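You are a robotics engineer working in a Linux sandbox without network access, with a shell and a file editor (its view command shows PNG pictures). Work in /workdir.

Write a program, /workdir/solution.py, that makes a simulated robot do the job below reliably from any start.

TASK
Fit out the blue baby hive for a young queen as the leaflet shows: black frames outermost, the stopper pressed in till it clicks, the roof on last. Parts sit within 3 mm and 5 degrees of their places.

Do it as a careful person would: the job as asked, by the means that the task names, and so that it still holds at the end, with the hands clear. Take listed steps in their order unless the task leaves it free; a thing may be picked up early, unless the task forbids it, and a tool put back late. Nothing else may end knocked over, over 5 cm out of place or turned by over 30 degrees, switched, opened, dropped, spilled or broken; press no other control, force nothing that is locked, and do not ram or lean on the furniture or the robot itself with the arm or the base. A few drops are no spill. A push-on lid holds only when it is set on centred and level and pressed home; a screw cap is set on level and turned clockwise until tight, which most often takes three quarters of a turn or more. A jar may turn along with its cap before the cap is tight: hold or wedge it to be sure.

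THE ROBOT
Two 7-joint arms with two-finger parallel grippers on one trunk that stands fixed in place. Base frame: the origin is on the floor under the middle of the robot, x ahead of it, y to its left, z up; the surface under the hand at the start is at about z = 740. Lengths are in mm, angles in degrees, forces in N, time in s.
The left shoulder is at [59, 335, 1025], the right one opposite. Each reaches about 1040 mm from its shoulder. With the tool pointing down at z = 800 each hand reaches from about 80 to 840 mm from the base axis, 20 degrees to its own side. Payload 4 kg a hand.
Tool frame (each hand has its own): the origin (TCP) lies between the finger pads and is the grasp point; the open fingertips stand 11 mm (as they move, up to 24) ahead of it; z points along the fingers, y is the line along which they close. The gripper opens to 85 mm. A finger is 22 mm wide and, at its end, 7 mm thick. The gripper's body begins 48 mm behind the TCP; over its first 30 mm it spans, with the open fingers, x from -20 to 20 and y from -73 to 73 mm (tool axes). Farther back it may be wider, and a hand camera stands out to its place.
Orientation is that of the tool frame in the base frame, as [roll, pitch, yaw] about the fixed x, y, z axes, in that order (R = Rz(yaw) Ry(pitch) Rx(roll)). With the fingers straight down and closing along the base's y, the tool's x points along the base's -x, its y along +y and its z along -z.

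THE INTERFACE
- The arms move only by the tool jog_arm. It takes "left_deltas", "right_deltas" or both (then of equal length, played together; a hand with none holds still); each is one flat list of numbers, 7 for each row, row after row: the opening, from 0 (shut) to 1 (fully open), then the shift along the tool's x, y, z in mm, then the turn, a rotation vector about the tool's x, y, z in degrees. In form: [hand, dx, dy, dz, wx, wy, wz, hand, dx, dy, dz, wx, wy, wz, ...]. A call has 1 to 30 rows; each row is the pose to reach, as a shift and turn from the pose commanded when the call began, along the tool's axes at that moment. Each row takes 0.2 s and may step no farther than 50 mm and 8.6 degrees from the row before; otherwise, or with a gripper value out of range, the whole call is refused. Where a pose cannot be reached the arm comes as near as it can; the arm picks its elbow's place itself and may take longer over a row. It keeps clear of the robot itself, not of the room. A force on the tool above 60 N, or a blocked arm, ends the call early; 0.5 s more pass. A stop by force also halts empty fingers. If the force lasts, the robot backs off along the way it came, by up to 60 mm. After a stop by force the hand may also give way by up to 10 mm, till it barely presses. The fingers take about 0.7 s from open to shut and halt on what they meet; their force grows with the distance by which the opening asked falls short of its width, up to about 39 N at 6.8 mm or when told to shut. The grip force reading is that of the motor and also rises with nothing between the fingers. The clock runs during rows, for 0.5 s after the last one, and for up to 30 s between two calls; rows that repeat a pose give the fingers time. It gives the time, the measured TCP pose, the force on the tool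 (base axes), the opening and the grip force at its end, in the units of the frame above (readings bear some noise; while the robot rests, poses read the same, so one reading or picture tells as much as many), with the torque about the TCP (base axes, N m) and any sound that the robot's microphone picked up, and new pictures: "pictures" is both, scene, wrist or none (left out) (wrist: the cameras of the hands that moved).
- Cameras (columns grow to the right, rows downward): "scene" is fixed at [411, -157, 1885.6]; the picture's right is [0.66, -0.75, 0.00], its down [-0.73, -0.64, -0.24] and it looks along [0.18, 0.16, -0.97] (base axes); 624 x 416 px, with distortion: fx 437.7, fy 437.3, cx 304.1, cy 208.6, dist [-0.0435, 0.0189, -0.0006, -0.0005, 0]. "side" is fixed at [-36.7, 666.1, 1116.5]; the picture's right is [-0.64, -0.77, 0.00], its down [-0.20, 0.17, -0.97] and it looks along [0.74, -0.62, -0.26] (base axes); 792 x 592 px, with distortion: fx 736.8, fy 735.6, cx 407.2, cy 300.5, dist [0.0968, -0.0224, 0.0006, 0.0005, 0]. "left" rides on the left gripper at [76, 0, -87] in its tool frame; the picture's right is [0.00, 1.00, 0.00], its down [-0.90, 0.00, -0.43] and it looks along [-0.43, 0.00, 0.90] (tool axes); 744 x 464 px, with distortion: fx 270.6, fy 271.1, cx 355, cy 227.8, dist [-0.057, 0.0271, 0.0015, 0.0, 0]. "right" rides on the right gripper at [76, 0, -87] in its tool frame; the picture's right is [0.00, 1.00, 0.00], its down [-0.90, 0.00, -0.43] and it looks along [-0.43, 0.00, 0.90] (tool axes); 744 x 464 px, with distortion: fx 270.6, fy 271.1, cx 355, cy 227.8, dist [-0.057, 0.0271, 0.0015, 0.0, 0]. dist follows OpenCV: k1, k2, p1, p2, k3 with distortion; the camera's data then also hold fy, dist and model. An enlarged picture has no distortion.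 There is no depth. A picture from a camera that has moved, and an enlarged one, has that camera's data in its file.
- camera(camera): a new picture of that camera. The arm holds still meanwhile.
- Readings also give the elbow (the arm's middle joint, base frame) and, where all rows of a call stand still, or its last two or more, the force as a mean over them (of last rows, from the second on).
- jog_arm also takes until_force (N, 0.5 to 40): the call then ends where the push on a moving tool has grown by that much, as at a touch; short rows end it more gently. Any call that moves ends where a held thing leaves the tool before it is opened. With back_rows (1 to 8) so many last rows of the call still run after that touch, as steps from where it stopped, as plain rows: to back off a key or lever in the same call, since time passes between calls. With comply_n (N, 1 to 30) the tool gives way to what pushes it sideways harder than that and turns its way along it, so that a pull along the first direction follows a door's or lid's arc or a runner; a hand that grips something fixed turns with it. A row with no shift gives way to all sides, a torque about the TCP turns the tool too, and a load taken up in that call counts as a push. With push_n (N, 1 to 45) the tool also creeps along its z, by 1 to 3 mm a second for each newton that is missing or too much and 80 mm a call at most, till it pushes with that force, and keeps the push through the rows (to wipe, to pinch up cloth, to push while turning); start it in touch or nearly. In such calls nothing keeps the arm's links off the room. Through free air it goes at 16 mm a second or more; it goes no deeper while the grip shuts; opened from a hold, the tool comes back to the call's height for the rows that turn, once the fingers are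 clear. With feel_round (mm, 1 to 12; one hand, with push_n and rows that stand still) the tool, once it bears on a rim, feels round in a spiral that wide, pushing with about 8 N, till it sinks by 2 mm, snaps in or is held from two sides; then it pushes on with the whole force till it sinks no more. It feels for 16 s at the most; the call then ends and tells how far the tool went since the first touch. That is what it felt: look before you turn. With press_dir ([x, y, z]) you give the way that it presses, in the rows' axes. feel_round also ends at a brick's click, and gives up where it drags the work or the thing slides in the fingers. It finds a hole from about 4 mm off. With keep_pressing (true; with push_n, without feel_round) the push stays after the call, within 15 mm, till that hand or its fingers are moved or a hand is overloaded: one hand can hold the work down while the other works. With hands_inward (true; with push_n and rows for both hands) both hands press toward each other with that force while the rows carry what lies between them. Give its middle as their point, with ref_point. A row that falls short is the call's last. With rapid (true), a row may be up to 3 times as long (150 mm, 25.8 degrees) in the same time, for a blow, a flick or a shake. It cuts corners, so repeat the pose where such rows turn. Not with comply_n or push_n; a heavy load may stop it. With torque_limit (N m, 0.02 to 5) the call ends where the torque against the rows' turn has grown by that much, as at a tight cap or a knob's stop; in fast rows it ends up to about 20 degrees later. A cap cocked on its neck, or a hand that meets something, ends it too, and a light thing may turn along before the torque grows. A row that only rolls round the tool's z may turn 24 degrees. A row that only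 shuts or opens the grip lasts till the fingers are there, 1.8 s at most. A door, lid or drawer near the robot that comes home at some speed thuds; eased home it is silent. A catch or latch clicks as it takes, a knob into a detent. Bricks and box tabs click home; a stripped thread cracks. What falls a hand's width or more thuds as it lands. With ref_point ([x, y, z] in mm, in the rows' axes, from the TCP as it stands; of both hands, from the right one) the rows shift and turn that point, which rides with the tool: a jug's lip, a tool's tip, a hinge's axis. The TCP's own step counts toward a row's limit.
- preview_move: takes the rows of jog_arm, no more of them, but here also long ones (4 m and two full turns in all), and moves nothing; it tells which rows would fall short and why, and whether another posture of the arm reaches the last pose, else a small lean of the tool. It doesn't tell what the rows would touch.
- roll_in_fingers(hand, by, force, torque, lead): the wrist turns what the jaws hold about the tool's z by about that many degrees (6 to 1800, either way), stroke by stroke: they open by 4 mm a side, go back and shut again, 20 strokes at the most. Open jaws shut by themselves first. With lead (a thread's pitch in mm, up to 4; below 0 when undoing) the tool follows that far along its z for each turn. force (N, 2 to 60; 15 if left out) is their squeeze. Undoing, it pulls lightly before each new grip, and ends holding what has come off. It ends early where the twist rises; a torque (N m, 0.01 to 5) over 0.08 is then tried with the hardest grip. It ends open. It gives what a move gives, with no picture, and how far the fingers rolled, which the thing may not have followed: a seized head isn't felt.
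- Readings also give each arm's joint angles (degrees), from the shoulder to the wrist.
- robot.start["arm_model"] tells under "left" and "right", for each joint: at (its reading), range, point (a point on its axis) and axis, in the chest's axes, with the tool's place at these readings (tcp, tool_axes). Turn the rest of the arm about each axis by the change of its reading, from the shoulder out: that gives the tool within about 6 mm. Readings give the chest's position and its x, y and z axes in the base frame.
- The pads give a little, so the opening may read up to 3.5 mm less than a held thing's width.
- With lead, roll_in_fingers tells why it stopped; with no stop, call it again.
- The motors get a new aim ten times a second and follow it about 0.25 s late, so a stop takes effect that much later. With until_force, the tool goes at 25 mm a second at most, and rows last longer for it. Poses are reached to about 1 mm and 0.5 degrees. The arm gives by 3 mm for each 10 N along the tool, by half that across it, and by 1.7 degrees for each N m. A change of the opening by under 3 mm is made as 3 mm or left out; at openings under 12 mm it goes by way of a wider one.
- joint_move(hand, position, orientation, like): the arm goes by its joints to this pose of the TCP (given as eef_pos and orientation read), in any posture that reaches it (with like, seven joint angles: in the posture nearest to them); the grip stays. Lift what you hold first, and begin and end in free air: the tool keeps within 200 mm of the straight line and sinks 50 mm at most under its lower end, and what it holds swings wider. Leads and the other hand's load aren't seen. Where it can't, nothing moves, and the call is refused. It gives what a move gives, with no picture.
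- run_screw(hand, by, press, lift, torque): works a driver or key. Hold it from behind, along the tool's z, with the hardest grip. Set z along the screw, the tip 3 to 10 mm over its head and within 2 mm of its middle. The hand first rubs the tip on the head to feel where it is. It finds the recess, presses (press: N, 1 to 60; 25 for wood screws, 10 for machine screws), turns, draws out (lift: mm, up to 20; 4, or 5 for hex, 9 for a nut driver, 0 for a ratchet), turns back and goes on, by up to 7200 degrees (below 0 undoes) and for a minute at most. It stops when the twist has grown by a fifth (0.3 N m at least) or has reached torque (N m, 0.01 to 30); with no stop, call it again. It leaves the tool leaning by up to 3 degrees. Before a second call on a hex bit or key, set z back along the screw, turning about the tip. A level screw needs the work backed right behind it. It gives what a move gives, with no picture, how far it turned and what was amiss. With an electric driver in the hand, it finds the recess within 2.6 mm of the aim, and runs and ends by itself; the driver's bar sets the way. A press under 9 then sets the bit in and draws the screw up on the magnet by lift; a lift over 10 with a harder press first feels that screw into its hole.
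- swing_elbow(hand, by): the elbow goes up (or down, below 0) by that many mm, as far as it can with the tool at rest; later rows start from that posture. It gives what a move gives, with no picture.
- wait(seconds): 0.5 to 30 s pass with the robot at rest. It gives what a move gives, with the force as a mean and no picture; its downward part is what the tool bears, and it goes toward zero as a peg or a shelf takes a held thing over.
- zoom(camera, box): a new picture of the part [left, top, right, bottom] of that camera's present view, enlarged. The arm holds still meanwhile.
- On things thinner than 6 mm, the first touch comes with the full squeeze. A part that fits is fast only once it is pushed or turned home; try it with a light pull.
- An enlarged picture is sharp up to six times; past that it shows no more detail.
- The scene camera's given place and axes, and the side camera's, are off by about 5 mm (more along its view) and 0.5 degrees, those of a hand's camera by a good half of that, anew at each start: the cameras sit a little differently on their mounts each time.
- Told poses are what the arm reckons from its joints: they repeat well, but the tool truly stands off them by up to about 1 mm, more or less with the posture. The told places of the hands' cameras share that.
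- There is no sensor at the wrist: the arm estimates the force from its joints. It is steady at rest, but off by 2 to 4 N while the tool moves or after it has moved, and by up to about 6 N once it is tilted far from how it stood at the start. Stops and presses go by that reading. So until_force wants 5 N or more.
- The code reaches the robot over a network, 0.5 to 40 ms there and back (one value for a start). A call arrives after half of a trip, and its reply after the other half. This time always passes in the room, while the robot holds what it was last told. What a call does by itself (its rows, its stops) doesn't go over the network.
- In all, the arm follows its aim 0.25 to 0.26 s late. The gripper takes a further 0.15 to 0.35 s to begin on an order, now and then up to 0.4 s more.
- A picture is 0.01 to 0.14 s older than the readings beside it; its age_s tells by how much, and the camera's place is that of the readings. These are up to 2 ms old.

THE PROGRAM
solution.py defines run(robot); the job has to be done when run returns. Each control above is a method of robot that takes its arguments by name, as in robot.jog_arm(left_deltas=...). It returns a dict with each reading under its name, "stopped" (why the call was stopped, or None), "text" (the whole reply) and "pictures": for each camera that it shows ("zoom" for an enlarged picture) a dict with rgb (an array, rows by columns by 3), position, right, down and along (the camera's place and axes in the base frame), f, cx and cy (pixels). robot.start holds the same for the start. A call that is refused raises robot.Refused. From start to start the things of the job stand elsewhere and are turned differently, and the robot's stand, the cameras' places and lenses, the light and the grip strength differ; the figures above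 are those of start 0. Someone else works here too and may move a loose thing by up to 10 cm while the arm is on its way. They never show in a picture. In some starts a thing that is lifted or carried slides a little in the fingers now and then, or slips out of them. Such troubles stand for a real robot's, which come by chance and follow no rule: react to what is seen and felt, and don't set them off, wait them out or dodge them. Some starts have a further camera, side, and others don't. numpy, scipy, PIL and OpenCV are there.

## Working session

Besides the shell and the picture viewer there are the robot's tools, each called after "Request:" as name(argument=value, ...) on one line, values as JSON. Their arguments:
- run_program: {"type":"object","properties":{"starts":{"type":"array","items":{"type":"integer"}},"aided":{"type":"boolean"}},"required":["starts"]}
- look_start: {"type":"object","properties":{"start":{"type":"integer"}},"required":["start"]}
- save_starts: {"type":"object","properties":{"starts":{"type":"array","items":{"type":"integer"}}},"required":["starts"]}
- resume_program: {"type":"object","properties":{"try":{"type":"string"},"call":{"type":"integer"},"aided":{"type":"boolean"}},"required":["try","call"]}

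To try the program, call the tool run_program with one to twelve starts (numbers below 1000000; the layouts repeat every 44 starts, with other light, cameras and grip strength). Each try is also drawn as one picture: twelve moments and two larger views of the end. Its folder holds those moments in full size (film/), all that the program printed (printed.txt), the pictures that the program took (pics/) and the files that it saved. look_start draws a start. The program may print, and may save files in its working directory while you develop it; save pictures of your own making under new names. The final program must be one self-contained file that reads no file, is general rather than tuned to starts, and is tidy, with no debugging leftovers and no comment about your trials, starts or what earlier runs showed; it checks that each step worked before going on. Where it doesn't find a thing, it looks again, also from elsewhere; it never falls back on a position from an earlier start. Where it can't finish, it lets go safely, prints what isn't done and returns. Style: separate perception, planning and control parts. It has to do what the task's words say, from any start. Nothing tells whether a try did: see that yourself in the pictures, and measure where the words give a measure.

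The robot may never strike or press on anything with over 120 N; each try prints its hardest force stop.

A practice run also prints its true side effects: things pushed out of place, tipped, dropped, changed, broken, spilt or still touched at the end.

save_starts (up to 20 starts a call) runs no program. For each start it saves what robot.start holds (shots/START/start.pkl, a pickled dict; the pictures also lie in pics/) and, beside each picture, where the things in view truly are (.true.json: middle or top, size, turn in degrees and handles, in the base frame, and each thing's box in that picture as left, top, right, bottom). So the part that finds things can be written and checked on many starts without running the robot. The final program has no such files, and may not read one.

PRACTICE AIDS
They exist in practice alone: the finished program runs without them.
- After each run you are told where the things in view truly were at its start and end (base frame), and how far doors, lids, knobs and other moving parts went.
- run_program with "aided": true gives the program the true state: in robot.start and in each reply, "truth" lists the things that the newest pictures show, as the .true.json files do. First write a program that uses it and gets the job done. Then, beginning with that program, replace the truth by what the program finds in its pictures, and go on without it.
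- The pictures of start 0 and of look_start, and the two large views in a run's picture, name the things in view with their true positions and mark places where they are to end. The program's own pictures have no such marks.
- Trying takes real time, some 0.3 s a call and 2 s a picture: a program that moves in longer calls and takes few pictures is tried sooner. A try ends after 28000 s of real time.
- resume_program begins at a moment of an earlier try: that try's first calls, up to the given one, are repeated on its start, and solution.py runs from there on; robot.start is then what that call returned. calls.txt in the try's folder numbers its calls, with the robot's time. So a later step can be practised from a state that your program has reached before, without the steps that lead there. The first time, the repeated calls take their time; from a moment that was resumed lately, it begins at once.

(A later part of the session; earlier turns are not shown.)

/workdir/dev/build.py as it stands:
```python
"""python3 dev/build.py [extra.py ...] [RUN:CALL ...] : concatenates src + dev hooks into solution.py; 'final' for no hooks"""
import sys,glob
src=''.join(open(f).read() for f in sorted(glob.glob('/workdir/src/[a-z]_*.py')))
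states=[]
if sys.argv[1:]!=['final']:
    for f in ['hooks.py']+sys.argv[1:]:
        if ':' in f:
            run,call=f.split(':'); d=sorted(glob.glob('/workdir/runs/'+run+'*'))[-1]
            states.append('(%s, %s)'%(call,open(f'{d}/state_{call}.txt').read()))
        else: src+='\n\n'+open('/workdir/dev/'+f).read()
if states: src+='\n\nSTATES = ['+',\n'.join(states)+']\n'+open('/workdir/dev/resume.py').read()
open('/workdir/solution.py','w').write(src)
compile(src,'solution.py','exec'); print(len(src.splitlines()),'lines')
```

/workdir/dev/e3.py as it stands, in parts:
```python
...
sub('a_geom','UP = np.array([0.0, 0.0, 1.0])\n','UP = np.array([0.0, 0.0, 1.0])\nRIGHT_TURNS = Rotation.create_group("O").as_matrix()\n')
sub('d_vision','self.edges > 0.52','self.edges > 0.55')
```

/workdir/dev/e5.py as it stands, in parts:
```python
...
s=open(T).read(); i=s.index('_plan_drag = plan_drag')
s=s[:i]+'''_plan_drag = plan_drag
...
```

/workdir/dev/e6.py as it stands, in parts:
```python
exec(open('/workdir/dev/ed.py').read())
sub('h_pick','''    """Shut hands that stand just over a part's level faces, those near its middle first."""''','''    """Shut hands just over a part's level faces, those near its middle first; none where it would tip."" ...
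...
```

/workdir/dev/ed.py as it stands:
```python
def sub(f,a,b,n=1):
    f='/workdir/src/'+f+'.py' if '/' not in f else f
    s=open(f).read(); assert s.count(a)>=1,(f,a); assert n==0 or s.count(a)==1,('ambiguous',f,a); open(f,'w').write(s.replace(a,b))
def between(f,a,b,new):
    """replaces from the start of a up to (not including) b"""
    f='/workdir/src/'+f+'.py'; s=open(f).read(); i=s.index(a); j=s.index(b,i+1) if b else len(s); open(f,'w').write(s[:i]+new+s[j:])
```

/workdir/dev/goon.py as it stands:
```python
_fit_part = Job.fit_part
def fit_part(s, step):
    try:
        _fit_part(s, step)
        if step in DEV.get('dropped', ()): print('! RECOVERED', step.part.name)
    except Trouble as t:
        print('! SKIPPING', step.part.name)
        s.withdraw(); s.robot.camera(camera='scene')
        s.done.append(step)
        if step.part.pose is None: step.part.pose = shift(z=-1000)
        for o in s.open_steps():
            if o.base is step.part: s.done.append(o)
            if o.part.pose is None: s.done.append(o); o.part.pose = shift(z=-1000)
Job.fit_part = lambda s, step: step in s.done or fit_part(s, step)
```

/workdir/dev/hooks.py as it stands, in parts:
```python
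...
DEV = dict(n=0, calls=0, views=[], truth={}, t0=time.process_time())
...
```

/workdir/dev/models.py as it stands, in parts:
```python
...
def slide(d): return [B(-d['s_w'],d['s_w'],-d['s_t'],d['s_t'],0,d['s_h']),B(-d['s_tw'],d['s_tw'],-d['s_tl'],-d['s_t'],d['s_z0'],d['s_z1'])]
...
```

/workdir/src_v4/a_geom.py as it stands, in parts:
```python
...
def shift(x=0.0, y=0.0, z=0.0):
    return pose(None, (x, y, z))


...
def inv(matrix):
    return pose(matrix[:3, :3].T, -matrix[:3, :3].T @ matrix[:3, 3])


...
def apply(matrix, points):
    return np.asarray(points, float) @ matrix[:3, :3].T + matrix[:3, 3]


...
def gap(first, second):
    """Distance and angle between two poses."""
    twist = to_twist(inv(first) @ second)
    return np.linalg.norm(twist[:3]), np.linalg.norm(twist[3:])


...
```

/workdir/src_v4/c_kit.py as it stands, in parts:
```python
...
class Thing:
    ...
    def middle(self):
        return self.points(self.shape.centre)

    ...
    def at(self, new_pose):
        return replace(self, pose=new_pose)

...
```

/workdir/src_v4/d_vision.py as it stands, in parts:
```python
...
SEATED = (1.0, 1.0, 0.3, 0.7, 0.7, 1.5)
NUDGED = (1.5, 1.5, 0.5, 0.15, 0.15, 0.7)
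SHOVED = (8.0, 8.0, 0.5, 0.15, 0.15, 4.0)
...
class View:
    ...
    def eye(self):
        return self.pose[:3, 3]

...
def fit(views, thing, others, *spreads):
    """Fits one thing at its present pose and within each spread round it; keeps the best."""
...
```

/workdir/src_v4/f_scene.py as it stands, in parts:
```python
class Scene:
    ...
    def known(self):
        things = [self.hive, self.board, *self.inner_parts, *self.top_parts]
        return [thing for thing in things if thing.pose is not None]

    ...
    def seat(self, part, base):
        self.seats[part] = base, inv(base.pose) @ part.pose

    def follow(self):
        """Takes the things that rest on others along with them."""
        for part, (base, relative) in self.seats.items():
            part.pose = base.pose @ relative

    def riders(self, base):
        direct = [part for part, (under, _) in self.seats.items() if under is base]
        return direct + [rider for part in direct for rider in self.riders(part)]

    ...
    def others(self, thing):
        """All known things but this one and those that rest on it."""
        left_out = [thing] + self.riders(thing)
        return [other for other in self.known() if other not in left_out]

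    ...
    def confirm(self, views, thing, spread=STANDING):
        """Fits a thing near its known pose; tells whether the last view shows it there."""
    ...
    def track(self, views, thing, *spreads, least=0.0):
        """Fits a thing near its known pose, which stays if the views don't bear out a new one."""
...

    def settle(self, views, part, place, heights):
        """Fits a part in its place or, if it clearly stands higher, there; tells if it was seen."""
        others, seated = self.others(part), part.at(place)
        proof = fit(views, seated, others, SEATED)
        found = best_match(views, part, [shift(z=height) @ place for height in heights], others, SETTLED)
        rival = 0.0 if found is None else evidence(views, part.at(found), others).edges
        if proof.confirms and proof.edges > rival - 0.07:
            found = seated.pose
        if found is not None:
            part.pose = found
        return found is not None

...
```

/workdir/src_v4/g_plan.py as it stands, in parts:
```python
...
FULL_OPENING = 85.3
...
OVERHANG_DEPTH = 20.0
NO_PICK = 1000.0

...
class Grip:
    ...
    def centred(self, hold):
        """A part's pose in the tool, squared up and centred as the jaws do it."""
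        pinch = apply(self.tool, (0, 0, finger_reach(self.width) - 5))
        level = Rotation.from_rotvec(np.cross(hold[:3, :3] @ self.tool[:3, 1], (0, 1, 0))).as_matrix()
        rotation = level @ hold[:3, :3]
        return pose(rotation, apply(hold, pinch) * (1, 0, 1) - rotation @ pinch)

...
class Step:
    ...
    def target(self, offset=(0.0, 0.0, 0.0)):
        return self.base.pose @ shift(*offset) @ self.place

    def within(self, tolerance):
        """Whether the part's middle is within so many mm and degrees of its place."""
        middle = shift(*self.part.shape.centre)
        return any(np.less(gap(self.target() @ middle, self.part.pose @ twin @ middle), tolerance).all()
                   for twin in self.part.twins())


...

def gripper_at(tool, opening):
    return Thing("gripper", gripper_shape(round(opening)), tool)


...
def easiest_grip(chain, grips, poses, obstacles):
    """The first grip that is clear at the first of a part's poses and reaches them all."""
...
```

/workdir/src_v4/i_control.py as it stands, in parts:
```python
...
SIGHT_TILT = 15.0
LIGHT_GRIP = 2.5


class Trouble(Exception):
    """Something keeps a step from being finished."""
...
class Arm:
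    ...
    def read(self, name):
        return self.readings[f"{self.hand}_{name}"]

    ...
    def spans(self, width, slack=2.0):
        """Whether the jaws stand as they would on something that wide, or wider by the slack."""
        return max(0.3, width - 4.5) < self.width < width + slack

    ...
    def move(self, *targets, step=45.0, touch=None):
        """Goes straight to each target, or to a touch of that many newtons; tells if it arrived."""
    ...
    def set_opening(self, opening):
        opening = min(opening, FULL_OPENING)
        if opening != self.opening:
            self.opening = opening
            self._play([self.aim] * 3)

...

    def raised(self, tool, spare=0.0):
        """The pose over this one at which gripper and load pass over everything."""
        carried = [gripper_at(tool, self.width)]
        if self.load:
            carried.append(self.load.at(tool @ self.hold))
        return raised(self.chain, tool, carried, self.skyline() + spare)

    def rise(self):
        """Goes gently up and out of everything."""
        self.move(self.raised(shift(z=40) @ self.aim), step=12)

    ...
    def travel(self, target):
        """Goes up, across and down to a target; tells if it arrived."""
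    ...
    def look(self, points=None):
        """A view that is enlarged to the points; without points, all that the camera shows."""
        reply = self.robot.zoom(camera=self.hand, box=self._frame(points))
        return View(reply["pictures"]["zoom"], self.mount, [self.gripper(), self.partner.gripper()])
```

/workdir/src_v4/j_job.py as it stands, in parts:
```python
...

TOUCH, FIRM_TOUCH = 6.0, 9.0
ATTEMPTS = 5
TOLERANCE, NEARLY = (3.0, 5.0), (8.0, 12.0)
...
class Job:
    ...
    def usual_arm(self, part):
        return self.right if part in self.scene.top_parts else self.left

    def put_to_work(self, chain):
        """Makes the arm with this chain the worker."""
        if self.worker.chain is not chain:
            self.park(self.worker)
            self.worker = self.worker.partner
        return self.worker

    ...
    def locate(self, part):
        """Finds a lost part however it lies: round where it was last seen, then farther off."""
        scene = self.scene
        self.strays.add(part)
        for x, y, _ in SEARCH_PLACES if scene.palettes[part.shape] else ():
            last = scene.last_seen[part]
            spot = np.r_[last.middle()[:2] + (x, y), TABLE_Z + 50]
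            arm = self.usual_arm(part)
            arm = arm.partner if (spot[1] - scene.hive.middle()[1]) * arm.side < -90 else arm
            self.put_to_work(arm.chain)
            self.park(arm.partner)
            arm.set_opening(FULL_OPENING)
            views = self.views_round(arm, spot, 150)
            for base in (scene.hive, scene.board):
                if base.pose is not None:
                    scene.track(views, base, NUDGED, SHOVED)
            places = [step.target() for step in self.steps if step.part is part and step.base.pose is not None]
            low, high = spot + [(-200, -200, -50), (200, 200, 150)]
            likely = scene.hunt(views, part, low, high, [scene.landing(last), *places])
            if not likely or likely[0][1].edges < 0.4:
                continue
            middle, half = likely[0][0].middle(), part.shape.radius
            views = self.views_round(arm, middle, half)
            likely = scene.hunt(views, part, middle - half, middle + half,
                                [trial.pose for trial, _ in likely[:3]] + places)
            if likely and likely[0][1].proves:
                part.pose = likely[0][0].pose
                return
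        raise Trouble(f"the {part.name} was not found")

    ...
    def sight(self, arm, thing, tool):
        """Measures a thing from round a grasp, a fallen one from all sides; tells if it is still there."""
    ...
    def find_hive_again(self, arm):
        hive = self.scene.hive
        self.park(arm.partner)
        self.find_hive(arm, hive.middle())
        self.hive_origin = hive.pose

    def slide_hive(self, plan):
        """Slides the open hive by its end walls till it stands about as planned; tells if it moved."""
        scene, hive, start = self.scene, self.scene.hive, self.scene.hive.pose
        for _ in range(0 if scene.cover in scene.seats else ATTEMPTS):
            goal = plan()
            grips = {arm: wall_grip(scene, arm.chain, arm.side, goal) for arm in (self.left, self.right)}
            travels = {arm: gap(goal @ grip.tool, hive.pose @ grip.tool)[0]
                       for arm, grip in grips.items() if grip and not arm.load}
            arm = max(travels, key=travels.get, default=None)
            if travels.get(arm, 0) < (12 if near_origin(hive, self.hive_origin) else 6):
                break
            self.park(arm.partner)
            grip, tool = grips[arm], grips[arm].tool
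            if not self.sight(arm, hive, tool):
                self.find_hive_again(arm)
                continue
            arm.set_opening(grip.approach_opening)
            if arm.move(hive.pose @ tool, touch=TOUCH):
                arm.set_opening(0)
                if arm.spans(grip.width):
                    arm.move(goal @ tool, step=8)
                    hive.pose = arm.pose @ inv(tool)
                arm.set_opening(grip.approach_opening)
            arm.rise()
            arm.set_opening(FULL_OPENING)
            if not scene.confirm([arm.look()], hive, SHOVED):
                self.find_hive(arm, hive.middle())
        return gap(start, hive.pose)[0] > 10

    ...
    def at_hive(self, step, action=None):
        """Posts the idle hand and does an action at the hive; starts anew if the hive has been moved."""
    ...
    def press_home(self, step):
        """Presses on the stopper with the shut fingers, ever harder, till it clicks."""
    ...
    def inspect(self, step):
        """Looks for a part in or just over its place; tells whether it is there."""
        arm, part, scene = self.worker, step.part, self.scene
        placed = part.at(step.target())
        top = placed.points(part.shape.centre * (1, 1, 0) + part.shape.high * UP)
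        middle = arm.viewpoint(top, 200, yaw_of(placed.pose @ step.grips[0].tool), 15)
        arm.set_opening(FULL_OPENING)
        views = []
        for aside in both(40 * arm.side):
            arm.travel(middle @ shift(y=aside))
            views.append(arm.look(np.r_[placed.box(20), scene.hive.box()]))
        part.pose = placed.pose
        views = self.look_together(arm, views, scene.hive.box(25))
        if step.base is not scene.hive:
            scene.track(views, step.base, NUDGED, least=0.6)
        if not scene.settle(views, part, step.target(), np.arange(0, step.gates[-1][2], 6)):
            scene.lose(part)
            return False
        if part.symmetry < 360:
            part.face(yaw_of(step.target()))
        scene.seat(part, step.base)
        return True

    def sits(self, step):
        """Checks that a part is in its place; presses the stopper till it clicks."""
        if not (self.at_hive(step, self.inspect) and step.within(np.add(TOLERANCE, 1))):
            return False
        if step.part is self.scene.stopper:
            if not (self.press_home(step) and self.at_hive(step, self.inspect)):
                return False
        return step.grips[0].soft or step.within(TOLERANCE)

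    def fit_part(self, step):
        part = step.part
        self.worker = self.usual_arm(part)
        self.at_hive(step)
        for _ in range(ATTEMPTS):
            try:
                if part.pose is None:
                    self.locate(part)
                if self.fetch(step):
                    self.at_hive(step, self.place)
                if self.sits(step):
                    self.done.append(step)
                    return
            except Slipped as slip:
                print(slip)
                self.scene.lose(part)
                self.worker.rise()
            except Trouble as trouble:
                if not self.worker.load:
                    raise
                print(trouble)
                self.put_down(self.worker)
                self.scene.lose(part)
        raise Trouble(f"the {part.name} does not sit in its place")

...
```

```bash
cd /workdir; cat > /tmp/e1.py <<'EOF'
exec(open('/workdir/dev/ed.py').read())
sub('d_vision','NUDGED = (1.5','JOLTED = (2.5, 1.0, 0.3, 0.5, 0.5, 1.5)\nNUDGED = (1.5')
sub('f_scene','''    def settle(self, views, part, place, heights):''','''    def remeasure(self, views, base):
        """Fits a seated part that another may have jolted; by its edges, as it may stand in deep shade."""
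        trial = base.at(base.pose)
        if fit(views, trial, [other for other in self.known() if other is not base], SEATED, JOLTED).edges > 0.5:
            base.pose = trial.pose
            self.seat(base, self.hive)
            self.follow()

    def settle(self, views, part, place, heights):''')
sub('g_plan','''def gripper_at(tool, opening):''','''def plan_feeder_pose(step, blocks):
    """Where to slide the feeder for it and its blocks to lie nearest to their places; None if no need."""
    places = [(step.part, np.eye(4))] + [(each.part, each.place) for each in blocks]
    misses = np.array([apply(inv(step.target() @ place), part.middle()) - part.shape.centre
                       for part, place in places])
    goal = step.target((misses[0, 0] - (misses[:, 0].min() + misses[:, 0].max()) / 2, 0, 0))
    if np.linalg.norm(misses, axis=1).max() > SAFE_MISS and gap(step.part.pose, goal)[0] > 0.5:
        return goal
    return None


def gripper_at(tool, opening):''')
sub('g_plan','NO_PICK = 1000.0','SAFE_MISS = 2.1\nNO_PICK = 1000.0')
sub('i_control','''    def raised(self, tool, spare=0.0):''','''    def slide(self, thing, grip, goal):
        """Takes hold of a standing thing from above, slides it to a pose and lets it go again."""
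        self.set_opening(grip.approach_opening)
        if self.move(thing.pose @ grip.tool, touch=TOUCH):
            self.set_opening(0)
            if self.spans(grip.width):
                hold = grip.centred(inv(self.pose) @ thing.pose)
                self.move(goal @ inv(hold), step=8)
                for _ in range(3):
                    shortfall = (goal - self.pose @ hold)[:2, 3]
                    if 0.3 < np.linalg.norm(shortfall) < 3:
                        self.move(shift(*shortfall) @ self.aim)
                thing.pose = self.pose @ hold
            self.set_opening(grip.approach_opening)
        self.rise()

    def raised(self, tool, spare=0.0):''')
sub('i_control','LIGHT_GRIP = 2.5','LIGHT_GRIP = 2.5\nTOUCH, FIRM_TOUCH = 6.0, 9.0')
sub('j_job','TOUCH, FIRM_TOUCH = 6.0, 9.0\n','')
between('j_job','''            grip, tool = grips[arm], grips[arm].tool''','''            arm.set_opening(FULL_OPENING)
            if not scene.confirm([arm.look()], hive, SHOVED)''','''            if not self.sight(arm, hive, grips[arm].tool):
                self.find_hive_again(arm)
                continue
            arm.slide(hive, grips[arm], goal)
''')
sub('j_job','''            scene.track(views, step.base, NUDGED, least=0.6)
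''','''            scene.remeasure(views, step.base)
''')
between('j_job','    def sits(self, step):','    def fit_part(self, step):','''    def true_up_feeder(self, block):
        """Slides the feeder back by its handle if a block has jolted it; tells if the block is still seen."""
        scene, feeder = self.scene, self.scene.feeder
        step = next(each for each in self.steps if each.part is feeder)
        for _ in range(3):
            goal = plan_feeder_pose(step, [each for each in self.steps if each.part in scene.riders(feeder)])
            if goal is None:
                break
            arm = self.put_to_work(self.usual_arm(feeder).chain)
            grip = easiest_grip(arm.chain, step.grips, [feeder.pose], scene.others(feeder))
            arm.travel(arm.raised(feeder.pose @ grip.tool))
            arm.slide(feeder, grip, goal)
            scene.seat(feeder, scene.hive)
            if not self.at_hive(block, self.inspect):
                return False
        if not step.within(TOLERANCE):
            raise Trouble("the feeder could not be brought back to its place")
        return True

    def sits(self, step):
        """Checks that a part is in its place, and its base too; presses the stopper till it clicks."""
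        if not (self.at_hive(step, self.inspect) and step.within(np.add(TOLERANCE, 1))):
            return False
        if step.base is self.scene.feeder:
            return self.true_up_feeder(step)
        if step.part is self.scene.stopper:
            if not (self.press_home(step) and self.at_hive(step, self.inspect)):
                return False
        return step.within(TOLERANCE)

''')
EOF
python3 /tmp/e1.py; cat >> dev/trace.py <<'EOF'
_pfp = plan_feeder_pose
def plan_feeder_pose(step, blocks):
    r = _pfp(step, blocks)
    m = [(apply(inv(step.target() @ p), t.middle()) - t.shape.centre)[:2].round(1) for t, p in [(step.part, np.eye(4))] + [(e.part, e.place) for e in blocks]]
    print('!' if r is not None or DEV.get('slid') else 'c%d' % DEV['calls'], 'feeder', *m, r is not None and 'slide'); DEV['slid'] = r is not None; return r
EOF
python3 dev/lint.py; python3 dev/build.py trace.py goon.py; sed -n '/def slide_hive/,/def draw_hive_near/p' src/j_job.py
```

```text
unused top ['run']
unused attrs []
2715 lines; >100: 95 >110: 16 >120: 0 max 118
2863 lines
    def slide_hive(self, plan):
        """Slides the open hive by its end walls till it stands about as planned; tells if it moved."""
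        scene, hive, start = self.scene, self.scene.hive, self.scene.hive.pose
        for _ in range(0 if scene.cover in scene.seats else ATTEMPTS):
            goal = plan()
            grips = {arm: wall_grip(scene, arm.chain, arm.side, goal) for arm in (self.left, self.right)}
            travels = {arm: gap(goal @ grip.tool, hive.pose @ grip.tool)[0]
                       for arm, grip in grips.items() if grip and not arm.load}
            arm = max(travels, key=travels.get, default=None)
            if travels.get(arm, 0) < (12 if near_origin(hive, self.hive_origin) else 6):
                break
            self.park(arm.partner)
            if not self.sight(arm, hive, grips[arm].tool):
                self.find_hive_again(arm)
                continue
            arm.slide(hive, grips[arm], goal)
            arm.set_opening(FULL_OPENING)
            if not scene.confirm([arm.look()], hive, SHOVED):
                self.find_hive(arm, hive.middle())
        return gap(start, hive.pose)[0] > 10

    def draw_hive_near(self):
```

```bash
cd /workdir; cat > dev/upto.py <<'EOF'
SAFE_MISS = 0.9
_fp2 = Job.fit_part
def _upto(s, step):
    if s.steps.index(step) > 3: raise Trouble('test ends')
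    _fp2(s, step)
Job.fit_part = _upto
EOF
python3 dev/build.py trace.py goon.py upto.py
```

```text
2871 lines
```

Request:
run_program(starts=[102,107,63,53,58,101], aided=true)

```text
start 102: the program ran to its end; ended at 598 s after 312 calls; force stops 0; side effects: none; picture: runs/036_start102/film.png
truly, at the start (base frame, mm): baby hive middle [752.0, 3.0, 797.0], turned -80.0 degrees; queen excluder middle [587.0, 350.0, 796.0], turned -89.0 degrees; feeder middle [586.0, 419.0, 796.0], turned -89.0 degrees; fondant block middle [630.0, 197.0, 784.0], turned -89.0 degrees; entrance slide middle [622.0, 279.0, 774.0], turned -89.0 degrees; fondant block middle [560.0, 196.0, 784.0], turned -89.0 degrees; vent slide middle [552.0, 278.0, 774.0], turned -89.0 degrees; foundation frame middle [745.0, 360.0, 800.0], turned -89.0 degrees; comb frame middle [744.0, 410.0, 800.0], turned -89.0 degrees; comb frame middle [747.0, 260.0, 800.0], turned -89.0 degrees; comb frame middle [748.0, 210.0, 800.0], turned -89.0 degrees; foundation frame middle [746.0, 310.0, 800.0], turned -89.0 degrees; inner cover middle [590.0, -310.0, 759.0], turned -92.0 degrees; hive roof middle [747.0, -341.0, 777.0], turned -92.0 degrees; feed hole stopper middle [584.0, -461.0, 757.0], turned -92.0 degrees; comb board middle [668.0, 308.0, 787.0], turned -89.0 degrees
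truly, at the end (base frame, mm): baby hive middle [723.0, 5.0, 797.0], turned -89.0 degrees; queen excluder middle [735.0, -70.0, 798.0], turned -89.0 degrees; feeder middle [737.0, -95.0, 798.0], turned -89.0 degrees; fondant block middle [715.0, -95.0, 790.0], turned -88.0 degrees; entrance slide middle [622.0, 279.0, 774.0], turned -89.0 degrees; fondant block middle [758.0, -94.0, 790.0], turned -88.0 degrees; vent slide middle [552.0, 278.0, 774.0], turned -89.0 degrees; foundation frame middle [745.0, 360.0, 800.0], turned -89.0 degrees; comb frame middle [744.0, 410.0, 800.0], turned -89.0 degrees; comb frame middle [747.0, 260.0, 800.0], turned -89.0 degrees; comb frame middle [748.0, 210.0, 800.0], turned -89.0 degrees; foundation frame middle [746.0, 310.0, 800.0], turned -89.0 degrees; inner cover middle [590.0, -310.0, 759.0], turned -92.0 degrees; hive roof middle [747.0, -341.0, 777.0], turned -92.0 degrees; feed hole stopper middle [584.0, -461.0, 757.0], turned -92.0 degrees; comb board middle [668.0, 308.0, 787.0], turned -89.0 degrees
! feeder [-0.9  0. ] [-1.6 -0. ] slide
! feeder [0.6 0.9] [0.4 0.5] slide
! feeder [ 0.1 -0.1] [ 0.6 -0.2] False
! feeder [0.3 1.1] [0.9 1. ] [-0.1  1.9] slide
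! feeder [-1.2  1. ] [-0.6  1. ] [-1.6  1. ] slide
! feeder [-0.1  0.5] [0.4 0.5] [0.  1.1] slide
! c308 test ends
Not done: black frame, comb frame, comb frame, comb frame, black frame, entrance slide, vent slide, inner cover, stopper, roof. Stopped because test ends.

start 107: the program ran to its end; ended at 489 s after 260 calls; force stops 0; side effects: none; picture: runs/036_start107/film.png
truly, at the start (base frame, mm): baby hive middle [718.0, -36.0, 797.0], turned -73.0 degrees; queen excluder middle [613.0, 338.0, 796.0], turned -94.0 degrees; feeder middle [618.0, 406.0, 796.0], turned -94.0 degrees; fondant block middle [640.0, 182.0, 784.0], turned -94.0 degrees; entrance slide middle [640.0, 264.0, 774.0], turned -94.0 degrees; fondant block middle [571.0, 187.0, 784.0], turned -94.0 degrees; vent slide middle [570.0, 269.0, 774.0], turned -94.0 degrees; foundation frame middle [771.0, 332.0, 800.0], turned -94.0 degrees; comb frame middle [774.0, 382.0, 800.0], turned -94.0 degrees; comb frame middle [763.0, 232.0, 800.0], turned -94.0 degrees; comb frame middle [759.0, 182.0, 800.0], turned -94.0 degrees; foundation frame middle [767.0, 282.0, 800.0], turned -94.0 degrees; inner cover middle [587.0, -335.0, 759.0], turned -89.0 degrees; hive roof middle [746.0, -357.0, 777.0], turned -89.0 degrees; feed hole stopper middle [591.0, -486.0, 757.0], turned -89.0 degrees; comb board middle [689.0, 288.0, 787.0], turned -94.0 degrees
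truly, at the end (base frame, mm): baby hive middle [686.0, -51.0, 797.0], turned -79.0 degrees; queen excluder middle [711.0, -121.0, 798.0], turned -79.0 degrees; feeder middle [715.0, -147.0, 798.0], turned -79.0 degrees; fondant block middle [695.0, -151.0, 790.0], turned -79.0 degrees; entrance slide middle [640.0, 264.0, 774.0], turned -94.0 degrees; fondant block middle [738.0, -143.0, 790.0], turned -79.0 degrees; vent slide middle [570.0, 269.0, 774.0], turned -94.0 degrees; foundation frame middle [771.0, 332.0, 800.0], turned -94.0 degrees; comb frame middle [774.0, 382.0, 800.0], turned -94.0 degrees; comb frame middle [763.0, 232.0, 800.0], turned -94.0 degrees; comb frame middle [759.0, 182.0, 800.0], turned -94.0 degrees; foundation frame middle [767.0, 282.0, 800.0], turned -94.0 degrees; inner cover middle [587.0, -335.0, 759.0], turned -89.0 degrees; hive roof middle [746.0, -357.0, 777.0], turned -89.0 degrees; feed hole stopper middle [591.0, -486.0, 757.0], turned -89.0 degrees; roof board middle [676.0, -358.0, 744.0], turned -89.0 degrees
! feeder [0.2 1. ] [0.2 1.7] slide
! feeder [-0.4 -0.7] [-0.6  0.4] False
! feeder [-0.4 -0.3] [-0.6  0.8] [-0.8  0.9] slide
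! feeder [ 0.6 -0.4] [0.2 0.6] [0.7 0.1] False
! c255 test ends
Not done: black frame, comb frame, comb frame, comb frame, black frame, entrance slide, vent slide, inner cover, stopper, roof. Stopped because test ends.

start 63: the program ran to its end; ended at 486 s after 265 calls; force stops 0; side effects: none; picture: runs/036_start63/film.png
truly, at the start (base frame, mm): baby hive middle [718.0, -36.0, 797.0], turned -73.0 degrees; queen excluder middle [613.0, 338.0, 796.0], turned -94.0 degrees; feeder middle [618.0, 406.0, 796.0], turned -94.0 degrees; fondant block middle [640.0, 182.0, 784.0], turned -94.0 degrees; entrance slide middle [640.0, 264.0, 774.0], turned -94.0 degrees; fondant block middle [571.0, 187.0, 784.0], turned -94.0 degrees; vent slide middle [570.0, 269.0, 774.0], turned -94.0 degrees; foundation frame middle [771.0, 332.0, 800.0], turned -94.0 degrees; comb frame middle [774.0, 382.0, 800.0], turned -94.0 degrees; comb frame middle [763.0, 232.0, 800.0], turned -94.0 degrees; comb frame middle [759.0, 182.0, 800.0], turned -94.0 degrees; foundation frame middle [767.0, 282.0, 800.0], turned -94.0 degrees; inner cover middle [587.0, -335.0, 759.0], turned -89.0 degrees; hive roof middle [746.0, -357.0, 777.0], turned -89.0 degrees; feed hole stopper middle [591.0, -486.0, 757.0], turned -89.0 degrees
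truly, at the end (base frame, mm): baby hive middle [716.0, -34.0, 797.0], turned -87.0 degrees; queen excluder middle [731.0, -108.0, 798.0], turned -87.0 degrees; feeder middle [731.0, -133.0, 798.0], turned -87.0 degrees; fondant block middle [710.0, -135.0, 790.0], turned -85.0 degrees; entrance slide middle [640.0, 264.0, 774.0], turned -94.0 degrees; fondant block middle [754.0, -132.0, 790.0], turned -87.0 degrees; vent slide middle [570.0, 269.0, 774.0], turned -94.0 degrees; foundation frame middle [770.0, 332.0, 800.0], turned -94.0 degrees; comb frame middle [774.0, 382.0, 800.0], turned -94.0 degrees; comb frame middle [763.0, 232.0, 800.0], turned -94.0 degrees; comb frame middle [759.0, 182.0, 800.0], turned -94.0 degrees; foundation frame middle [767.0, 282.0, 800.0], turned -94.0 degrees; inner cover middle [587.0, -335.0, 759.0], turned -89.0 degrees; hive roof middle [746.0, -357.0, 777.0], turned -89.0 degrees; feed hole stopper middle [591.0, -486.0, 757.0], turned -89.0 degrees; roof board middle [676.0, -358.0, 744.0], turned -89.0 degrees
! feeder [1.4 0.1] [1.8 0.9] slide
! feeder [-0.8  0.3] [-0.8  0.7] slide
! feeder [ 0.3 -0.6] [-0.1  0.7] False
! c261 test ends
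Not done: black frame, comb frame, comb frame, comb frame, black frame, entrance slide, vent slide, inner cover, stopper, roof. Stopped because test ends.

start 53: the program ran to its end; ended at 561 s after 304 calls; force stops 0; side effects: none; picture: runs/036_start53/film.png
truly, at the start (base frame, mm): baby hive middle [734.0, -25.0, 797.0], turned -107.0 degrees; queen excluder middle [609.0, 330.0, 796.0], turned -92.0 degrees; feeder middle [612.0, 398.0, 796.0], turned -92.0 degrees; fondant block middle [643.0, 175.0, 784.0], turned -92.0 degrees; entrance slide middle [639.0, 257.0, 774.0], turned -92.0 degrees; fondant block middle [573.0, 177.0, 784.0], turned -92.0 degrees; vent slide middle [569.0, 260.0, 774.0], turned -92.0 degrees; foundation frame middle [767.0, 330.0, 800.0], turned -92.0 degrees; comb frame middle [769.0, 380.0, 800.0], turned -92.0 degrees; comb frame middle [763.0, 230.0, 800.0], turned -92.0 degrees; comb frame middle [761.0, 180.0, 800.0], turned -92.0 degrees; foundation frame middle [765.0, 280.0, 800.0], turned -92.0 degrees; inner cover middle [587.0, -322.0, 759.0], turned -91.0 degrees; hive roof middle [744.0, -350.0, 777.0], turned -91.0 degrees; feed hole stopper middle [584.0, -473.0, 757.0], turned -91.0 degrees
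truly, at the end (base frame, mm): baby hive middle [701.0, -10.0, 797.0], turned -94.0 degrees; queen excluder middle [707.0, -85.0, 798.0], turned -94.0 degrees; feeder middle [705.0, -110.0, 798.0], turned -94.0 degrees; fondant block middle [683.0, -108.0, 790.0], turned -97.0 degrees; entrance slide middle [639.0, 257.0, 774.0], turned -92.0 degrees; fondant block middle [727.0, -113.0, 790.0], turned -95.0 degrees; vent slide middle [569.0, 260.0, 774.0], turned -92.0 degrees; foundation frame middle [767.0, 330.0, 800.0], turned -92.0 degrees; comb frame middle [769.0, 380.0, 800.0], turned -92.0 degrees; comb frame middle [763.0, 230.0, 800.0], turned -92.0 degrees; comb frame middle [761.0, 180.0, 800.0], turned -92.0 degrees; foundation frame middle [765.0, 280.0, 800.0], turned -92.0 degrees; inner cover middle [587.0, -322.0, 759.0], turned -91.0 degrees; hive roof middle [744.0, -350.0, 777.0], turned -91.0 degrees; feed hole stopper middle [584.0, -473.0, 757.0], turned -91.0 degrees; roof board middle [674.0, -349.0, 744.0], turned -91.0 degrees
! feeder [ 0.8 -0.1] [0.9 0.2] slide
! feeder [-0.4  0.2] [-0.1  0.6] False
! feeder [-0.4  0.4] [-0.2  0.8] [-1.1  0.3] slide
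! feeder [-0.5 -0.5] [-0.3 -0.1] [-1.2 -0.7] slide
! feeder [ 1.1 -0.4] [1.4 0. ] [ 0.2 -0.5] slide
! c300 test ends
Not done: black frame, comb frame, comb frame, comb frame, black frame, entrance slide, vent slide, inner cover, stopper, roof. Stopped because test ends.

start 58: the program ran to its end; ended at 523 s after 281 calls; force stops 0; side effects: none; picture: runs/036_start58/film.png
truly, at the start (base frame, mm): baby hive middle [752.0, 3.0, 797.0], turned -80.0 degrees; queen excluder middle [587.0, 350.0, 796.0], turned -89.0 degrees; feeder middle [586.0, 419.0, 796.0], turned -89.0 degrees; fondant block middle [630.0, 197.0, 784.0], turned -89.0 degrees; entrance slide middle [622.0, 279.0, 774.0], turned -89.0 degrees; fondant block middle [560.0, 196.0, 784.0], turned -89.0 degrees; vent slide middle [552.0, 278.0, 774.0], turned -89.0 degrees; foundation frame middle [745.0, 360.0, 800.0], turned -89.0 degrees; comb frame middle [744.0, 410.0, 800.0], turned -89.0 degrees; comb frame middle [747.0, 260.0, 800.0], turned -89.0 degrees; comb frame middle [748.0, 210.0, 800.0], turned -89.0 degrees; foundation frame middle [746.0, 310.0, 800.0], turned -89.0 degrees; inner cover middle [590.0, -310.0, 759.0], turned -92.0 degrees; hive roof middle [747.0, -341.0, 777.0], turned -92.0 degrees; feed hole stopper middle [584.0, -461.0, 757.0], turned -92.0 degrees
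truly, at the end (base frame, mm): baby hive middle [713.0, 6.0, 797.0], turned -85.0 degrees; queen excluder middle [731.0, -67.0, 798.0], turned -85.0 degrees; feeder middle [733.0, -92.0, 798.0], turned -86.0 degrees; fondant block middle [711.0, -95.0, 790.0], turned -85.0 degrees; entrance slide middle [622.0, 279.0, 774.0], turned -89.0 degrees; fondant block middle [754.0, -91.0, 790.0], turned -84.0 degrees; vent slide middle [552.0, 278.0, 774.0], turned -89.0 degrees; foundation frame middle [745.0, 360.0, 800.0], turned -89.0 degrees; comb frame middle [744.0, 410.0, 800.0], turned -89.0 degrees; comb frame middle [747.0, 260.0, 800.0], turned -89.0 degrees; comb frame middle [748.0, 210.0, 800.0], turned -89.0 degrees; foundation frame middle [746.0, 310.0, 800.0], turned -89.0 degrees; inner cover middle [590.0, -310.0, 759.0], turned -92.0 degrees; hive roof middle [747.0, -341.0, 777.0], turned -92.0 degrees; feed hole stopper middle [584.0, -461.0, 757.0], turned -92.0 degrees; comb board middle [668.0, 308.0, 787.0], turned -89.0 degrees
! feeder [-0.5 -0.2] [-1.2 -0.8] slide
! feeder [ 0.6 -0.1] [ 0.3 -0.5] False
! feeder [0.3 0.1] [-0.  -0.3] [-0.6  0. ] slide
! feeder [1.3 0.9] [1.  0.6] [1.  0.6] slide
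! feeder [-0.   0.6] [-0.3  0.3] [-0.1 -0.4] False
! c277 test ends
Not done: black frame, comb frame, comb frame, comb frame, black frame, entrance slide, vent slide, inner cover, stopper, roof. Stopped because test ends.

start 101: the program ran to its end; ended at 589 s after 303 calls; force stops 0; side effects: none; picture: runs/036_start101/film.png
truly, at the start (base frame, mm): baby hive middle [670.0, -22.0, 797.0], turned -61.0 degrees; queen excluder middle [599.0, 336.0, 796.0], turned -90.0 degrees; feeder middle [599.0, 404.0, 796.0], turned -90.0 degrees; fondant block middle [638.0, 182.0, 784.0], turned -90.0 degrees; entrance slide middle [632.0, 264.0, 774.0], turned -90.0 degrees; fondant block middle [568.0, 182.0, 784.0], turned -90.0 degrees; vent slide middle [562.0, 264.0, 774.0], turned -90.0 degrees; foundation frame middle [757.0, 342.0, 800.0], turned -90.0 degrees; comb frame middle [757.0, 392.0, 800.0], turned -90.0 degrees; comb frame middle [757.0, 242.0, 800.0], turned -90.0 degrees; comb frame middle [756.0, 192.0, 800.0], turned -90.0 degrees; foundation frame middle [757.0, 292.0, 800.0], turned -90.0 degrees; inner cover middle [596.0, -323.0, 759.0], turned -87.0 degrees; hive roof middle [755.0, -339.0, 777.0], turned -87.0 degrees; feed hole stopper middle [605.0, -474.0, 757.0], turned -87.0 degrees; comb board middle [679.0, 292.0, 787.0], turned -90.0 degrees
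truly, at the end (base frame, mm): baby hive middle [646.0, -23.0, 797.0], turned -64.0 degrees; queen excluder middle [689.0, -85.0, 798.0], turned -64.0 degrees; feeder middle [699.0, -108.0, 798.0], turned -64.0 degrees; fondant block middle [680.0, -119.0, 790.0], turned -63.0 degrees; entrance slide middle [632.0, 263.0, 774.0], turned -90.0 degrees; fondant block middle [719.0, -96.0, 790.0], turned -64.0 degrees; vent slide middle [562.0, 263.0, 774.0], turned -90.0 degrees; foundation frame middle [757.0, 341.0, 800.0], turned -90.0 degrees; comb frame middle [757.0, 391.0, 800.0], turned -90.0 degrees; comb frame middle [757.0, 241.0, 800.0], turned -90.0 degrees; comb frame middle [757.0, 191.0, 800.0], turned -90.0 degrees; foundation frame middle [757.0, 291.0, 800.0], turned -90.0 degrees; inner cover middle [596.0, -323.0, 759.0], turned -87.0 degrees; hive roof middle [755.0, -339.0, 777.0], turned -87.0 degrees; feed hole stopper middle [605.0, -474.0, 757.0], turned -87.0 degrees
! c79 the queen excluder slipped out of the fingers
! located c110 v29 queen excluder [600. 335. 796.] lean 4 err 0.6 tilt 4
! feeder [-0.8  0.6] [-2.2  1.3] slide
! feeder [0.2 0. ] [-0.6  1.6] False
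! feeder [0.8 1. ] [-0.2  2.5] [1.8 1.4] slide
! feeder [-0.3 -0.3] [-1.2  1.3] [0.6 0.5] False
! c298 test ends
Not done: black frame, comb frame, comb frame, comb frame, black frame, entrance slide, vent slide, inner cover, stopper, roof. Stopped because test ends.
```

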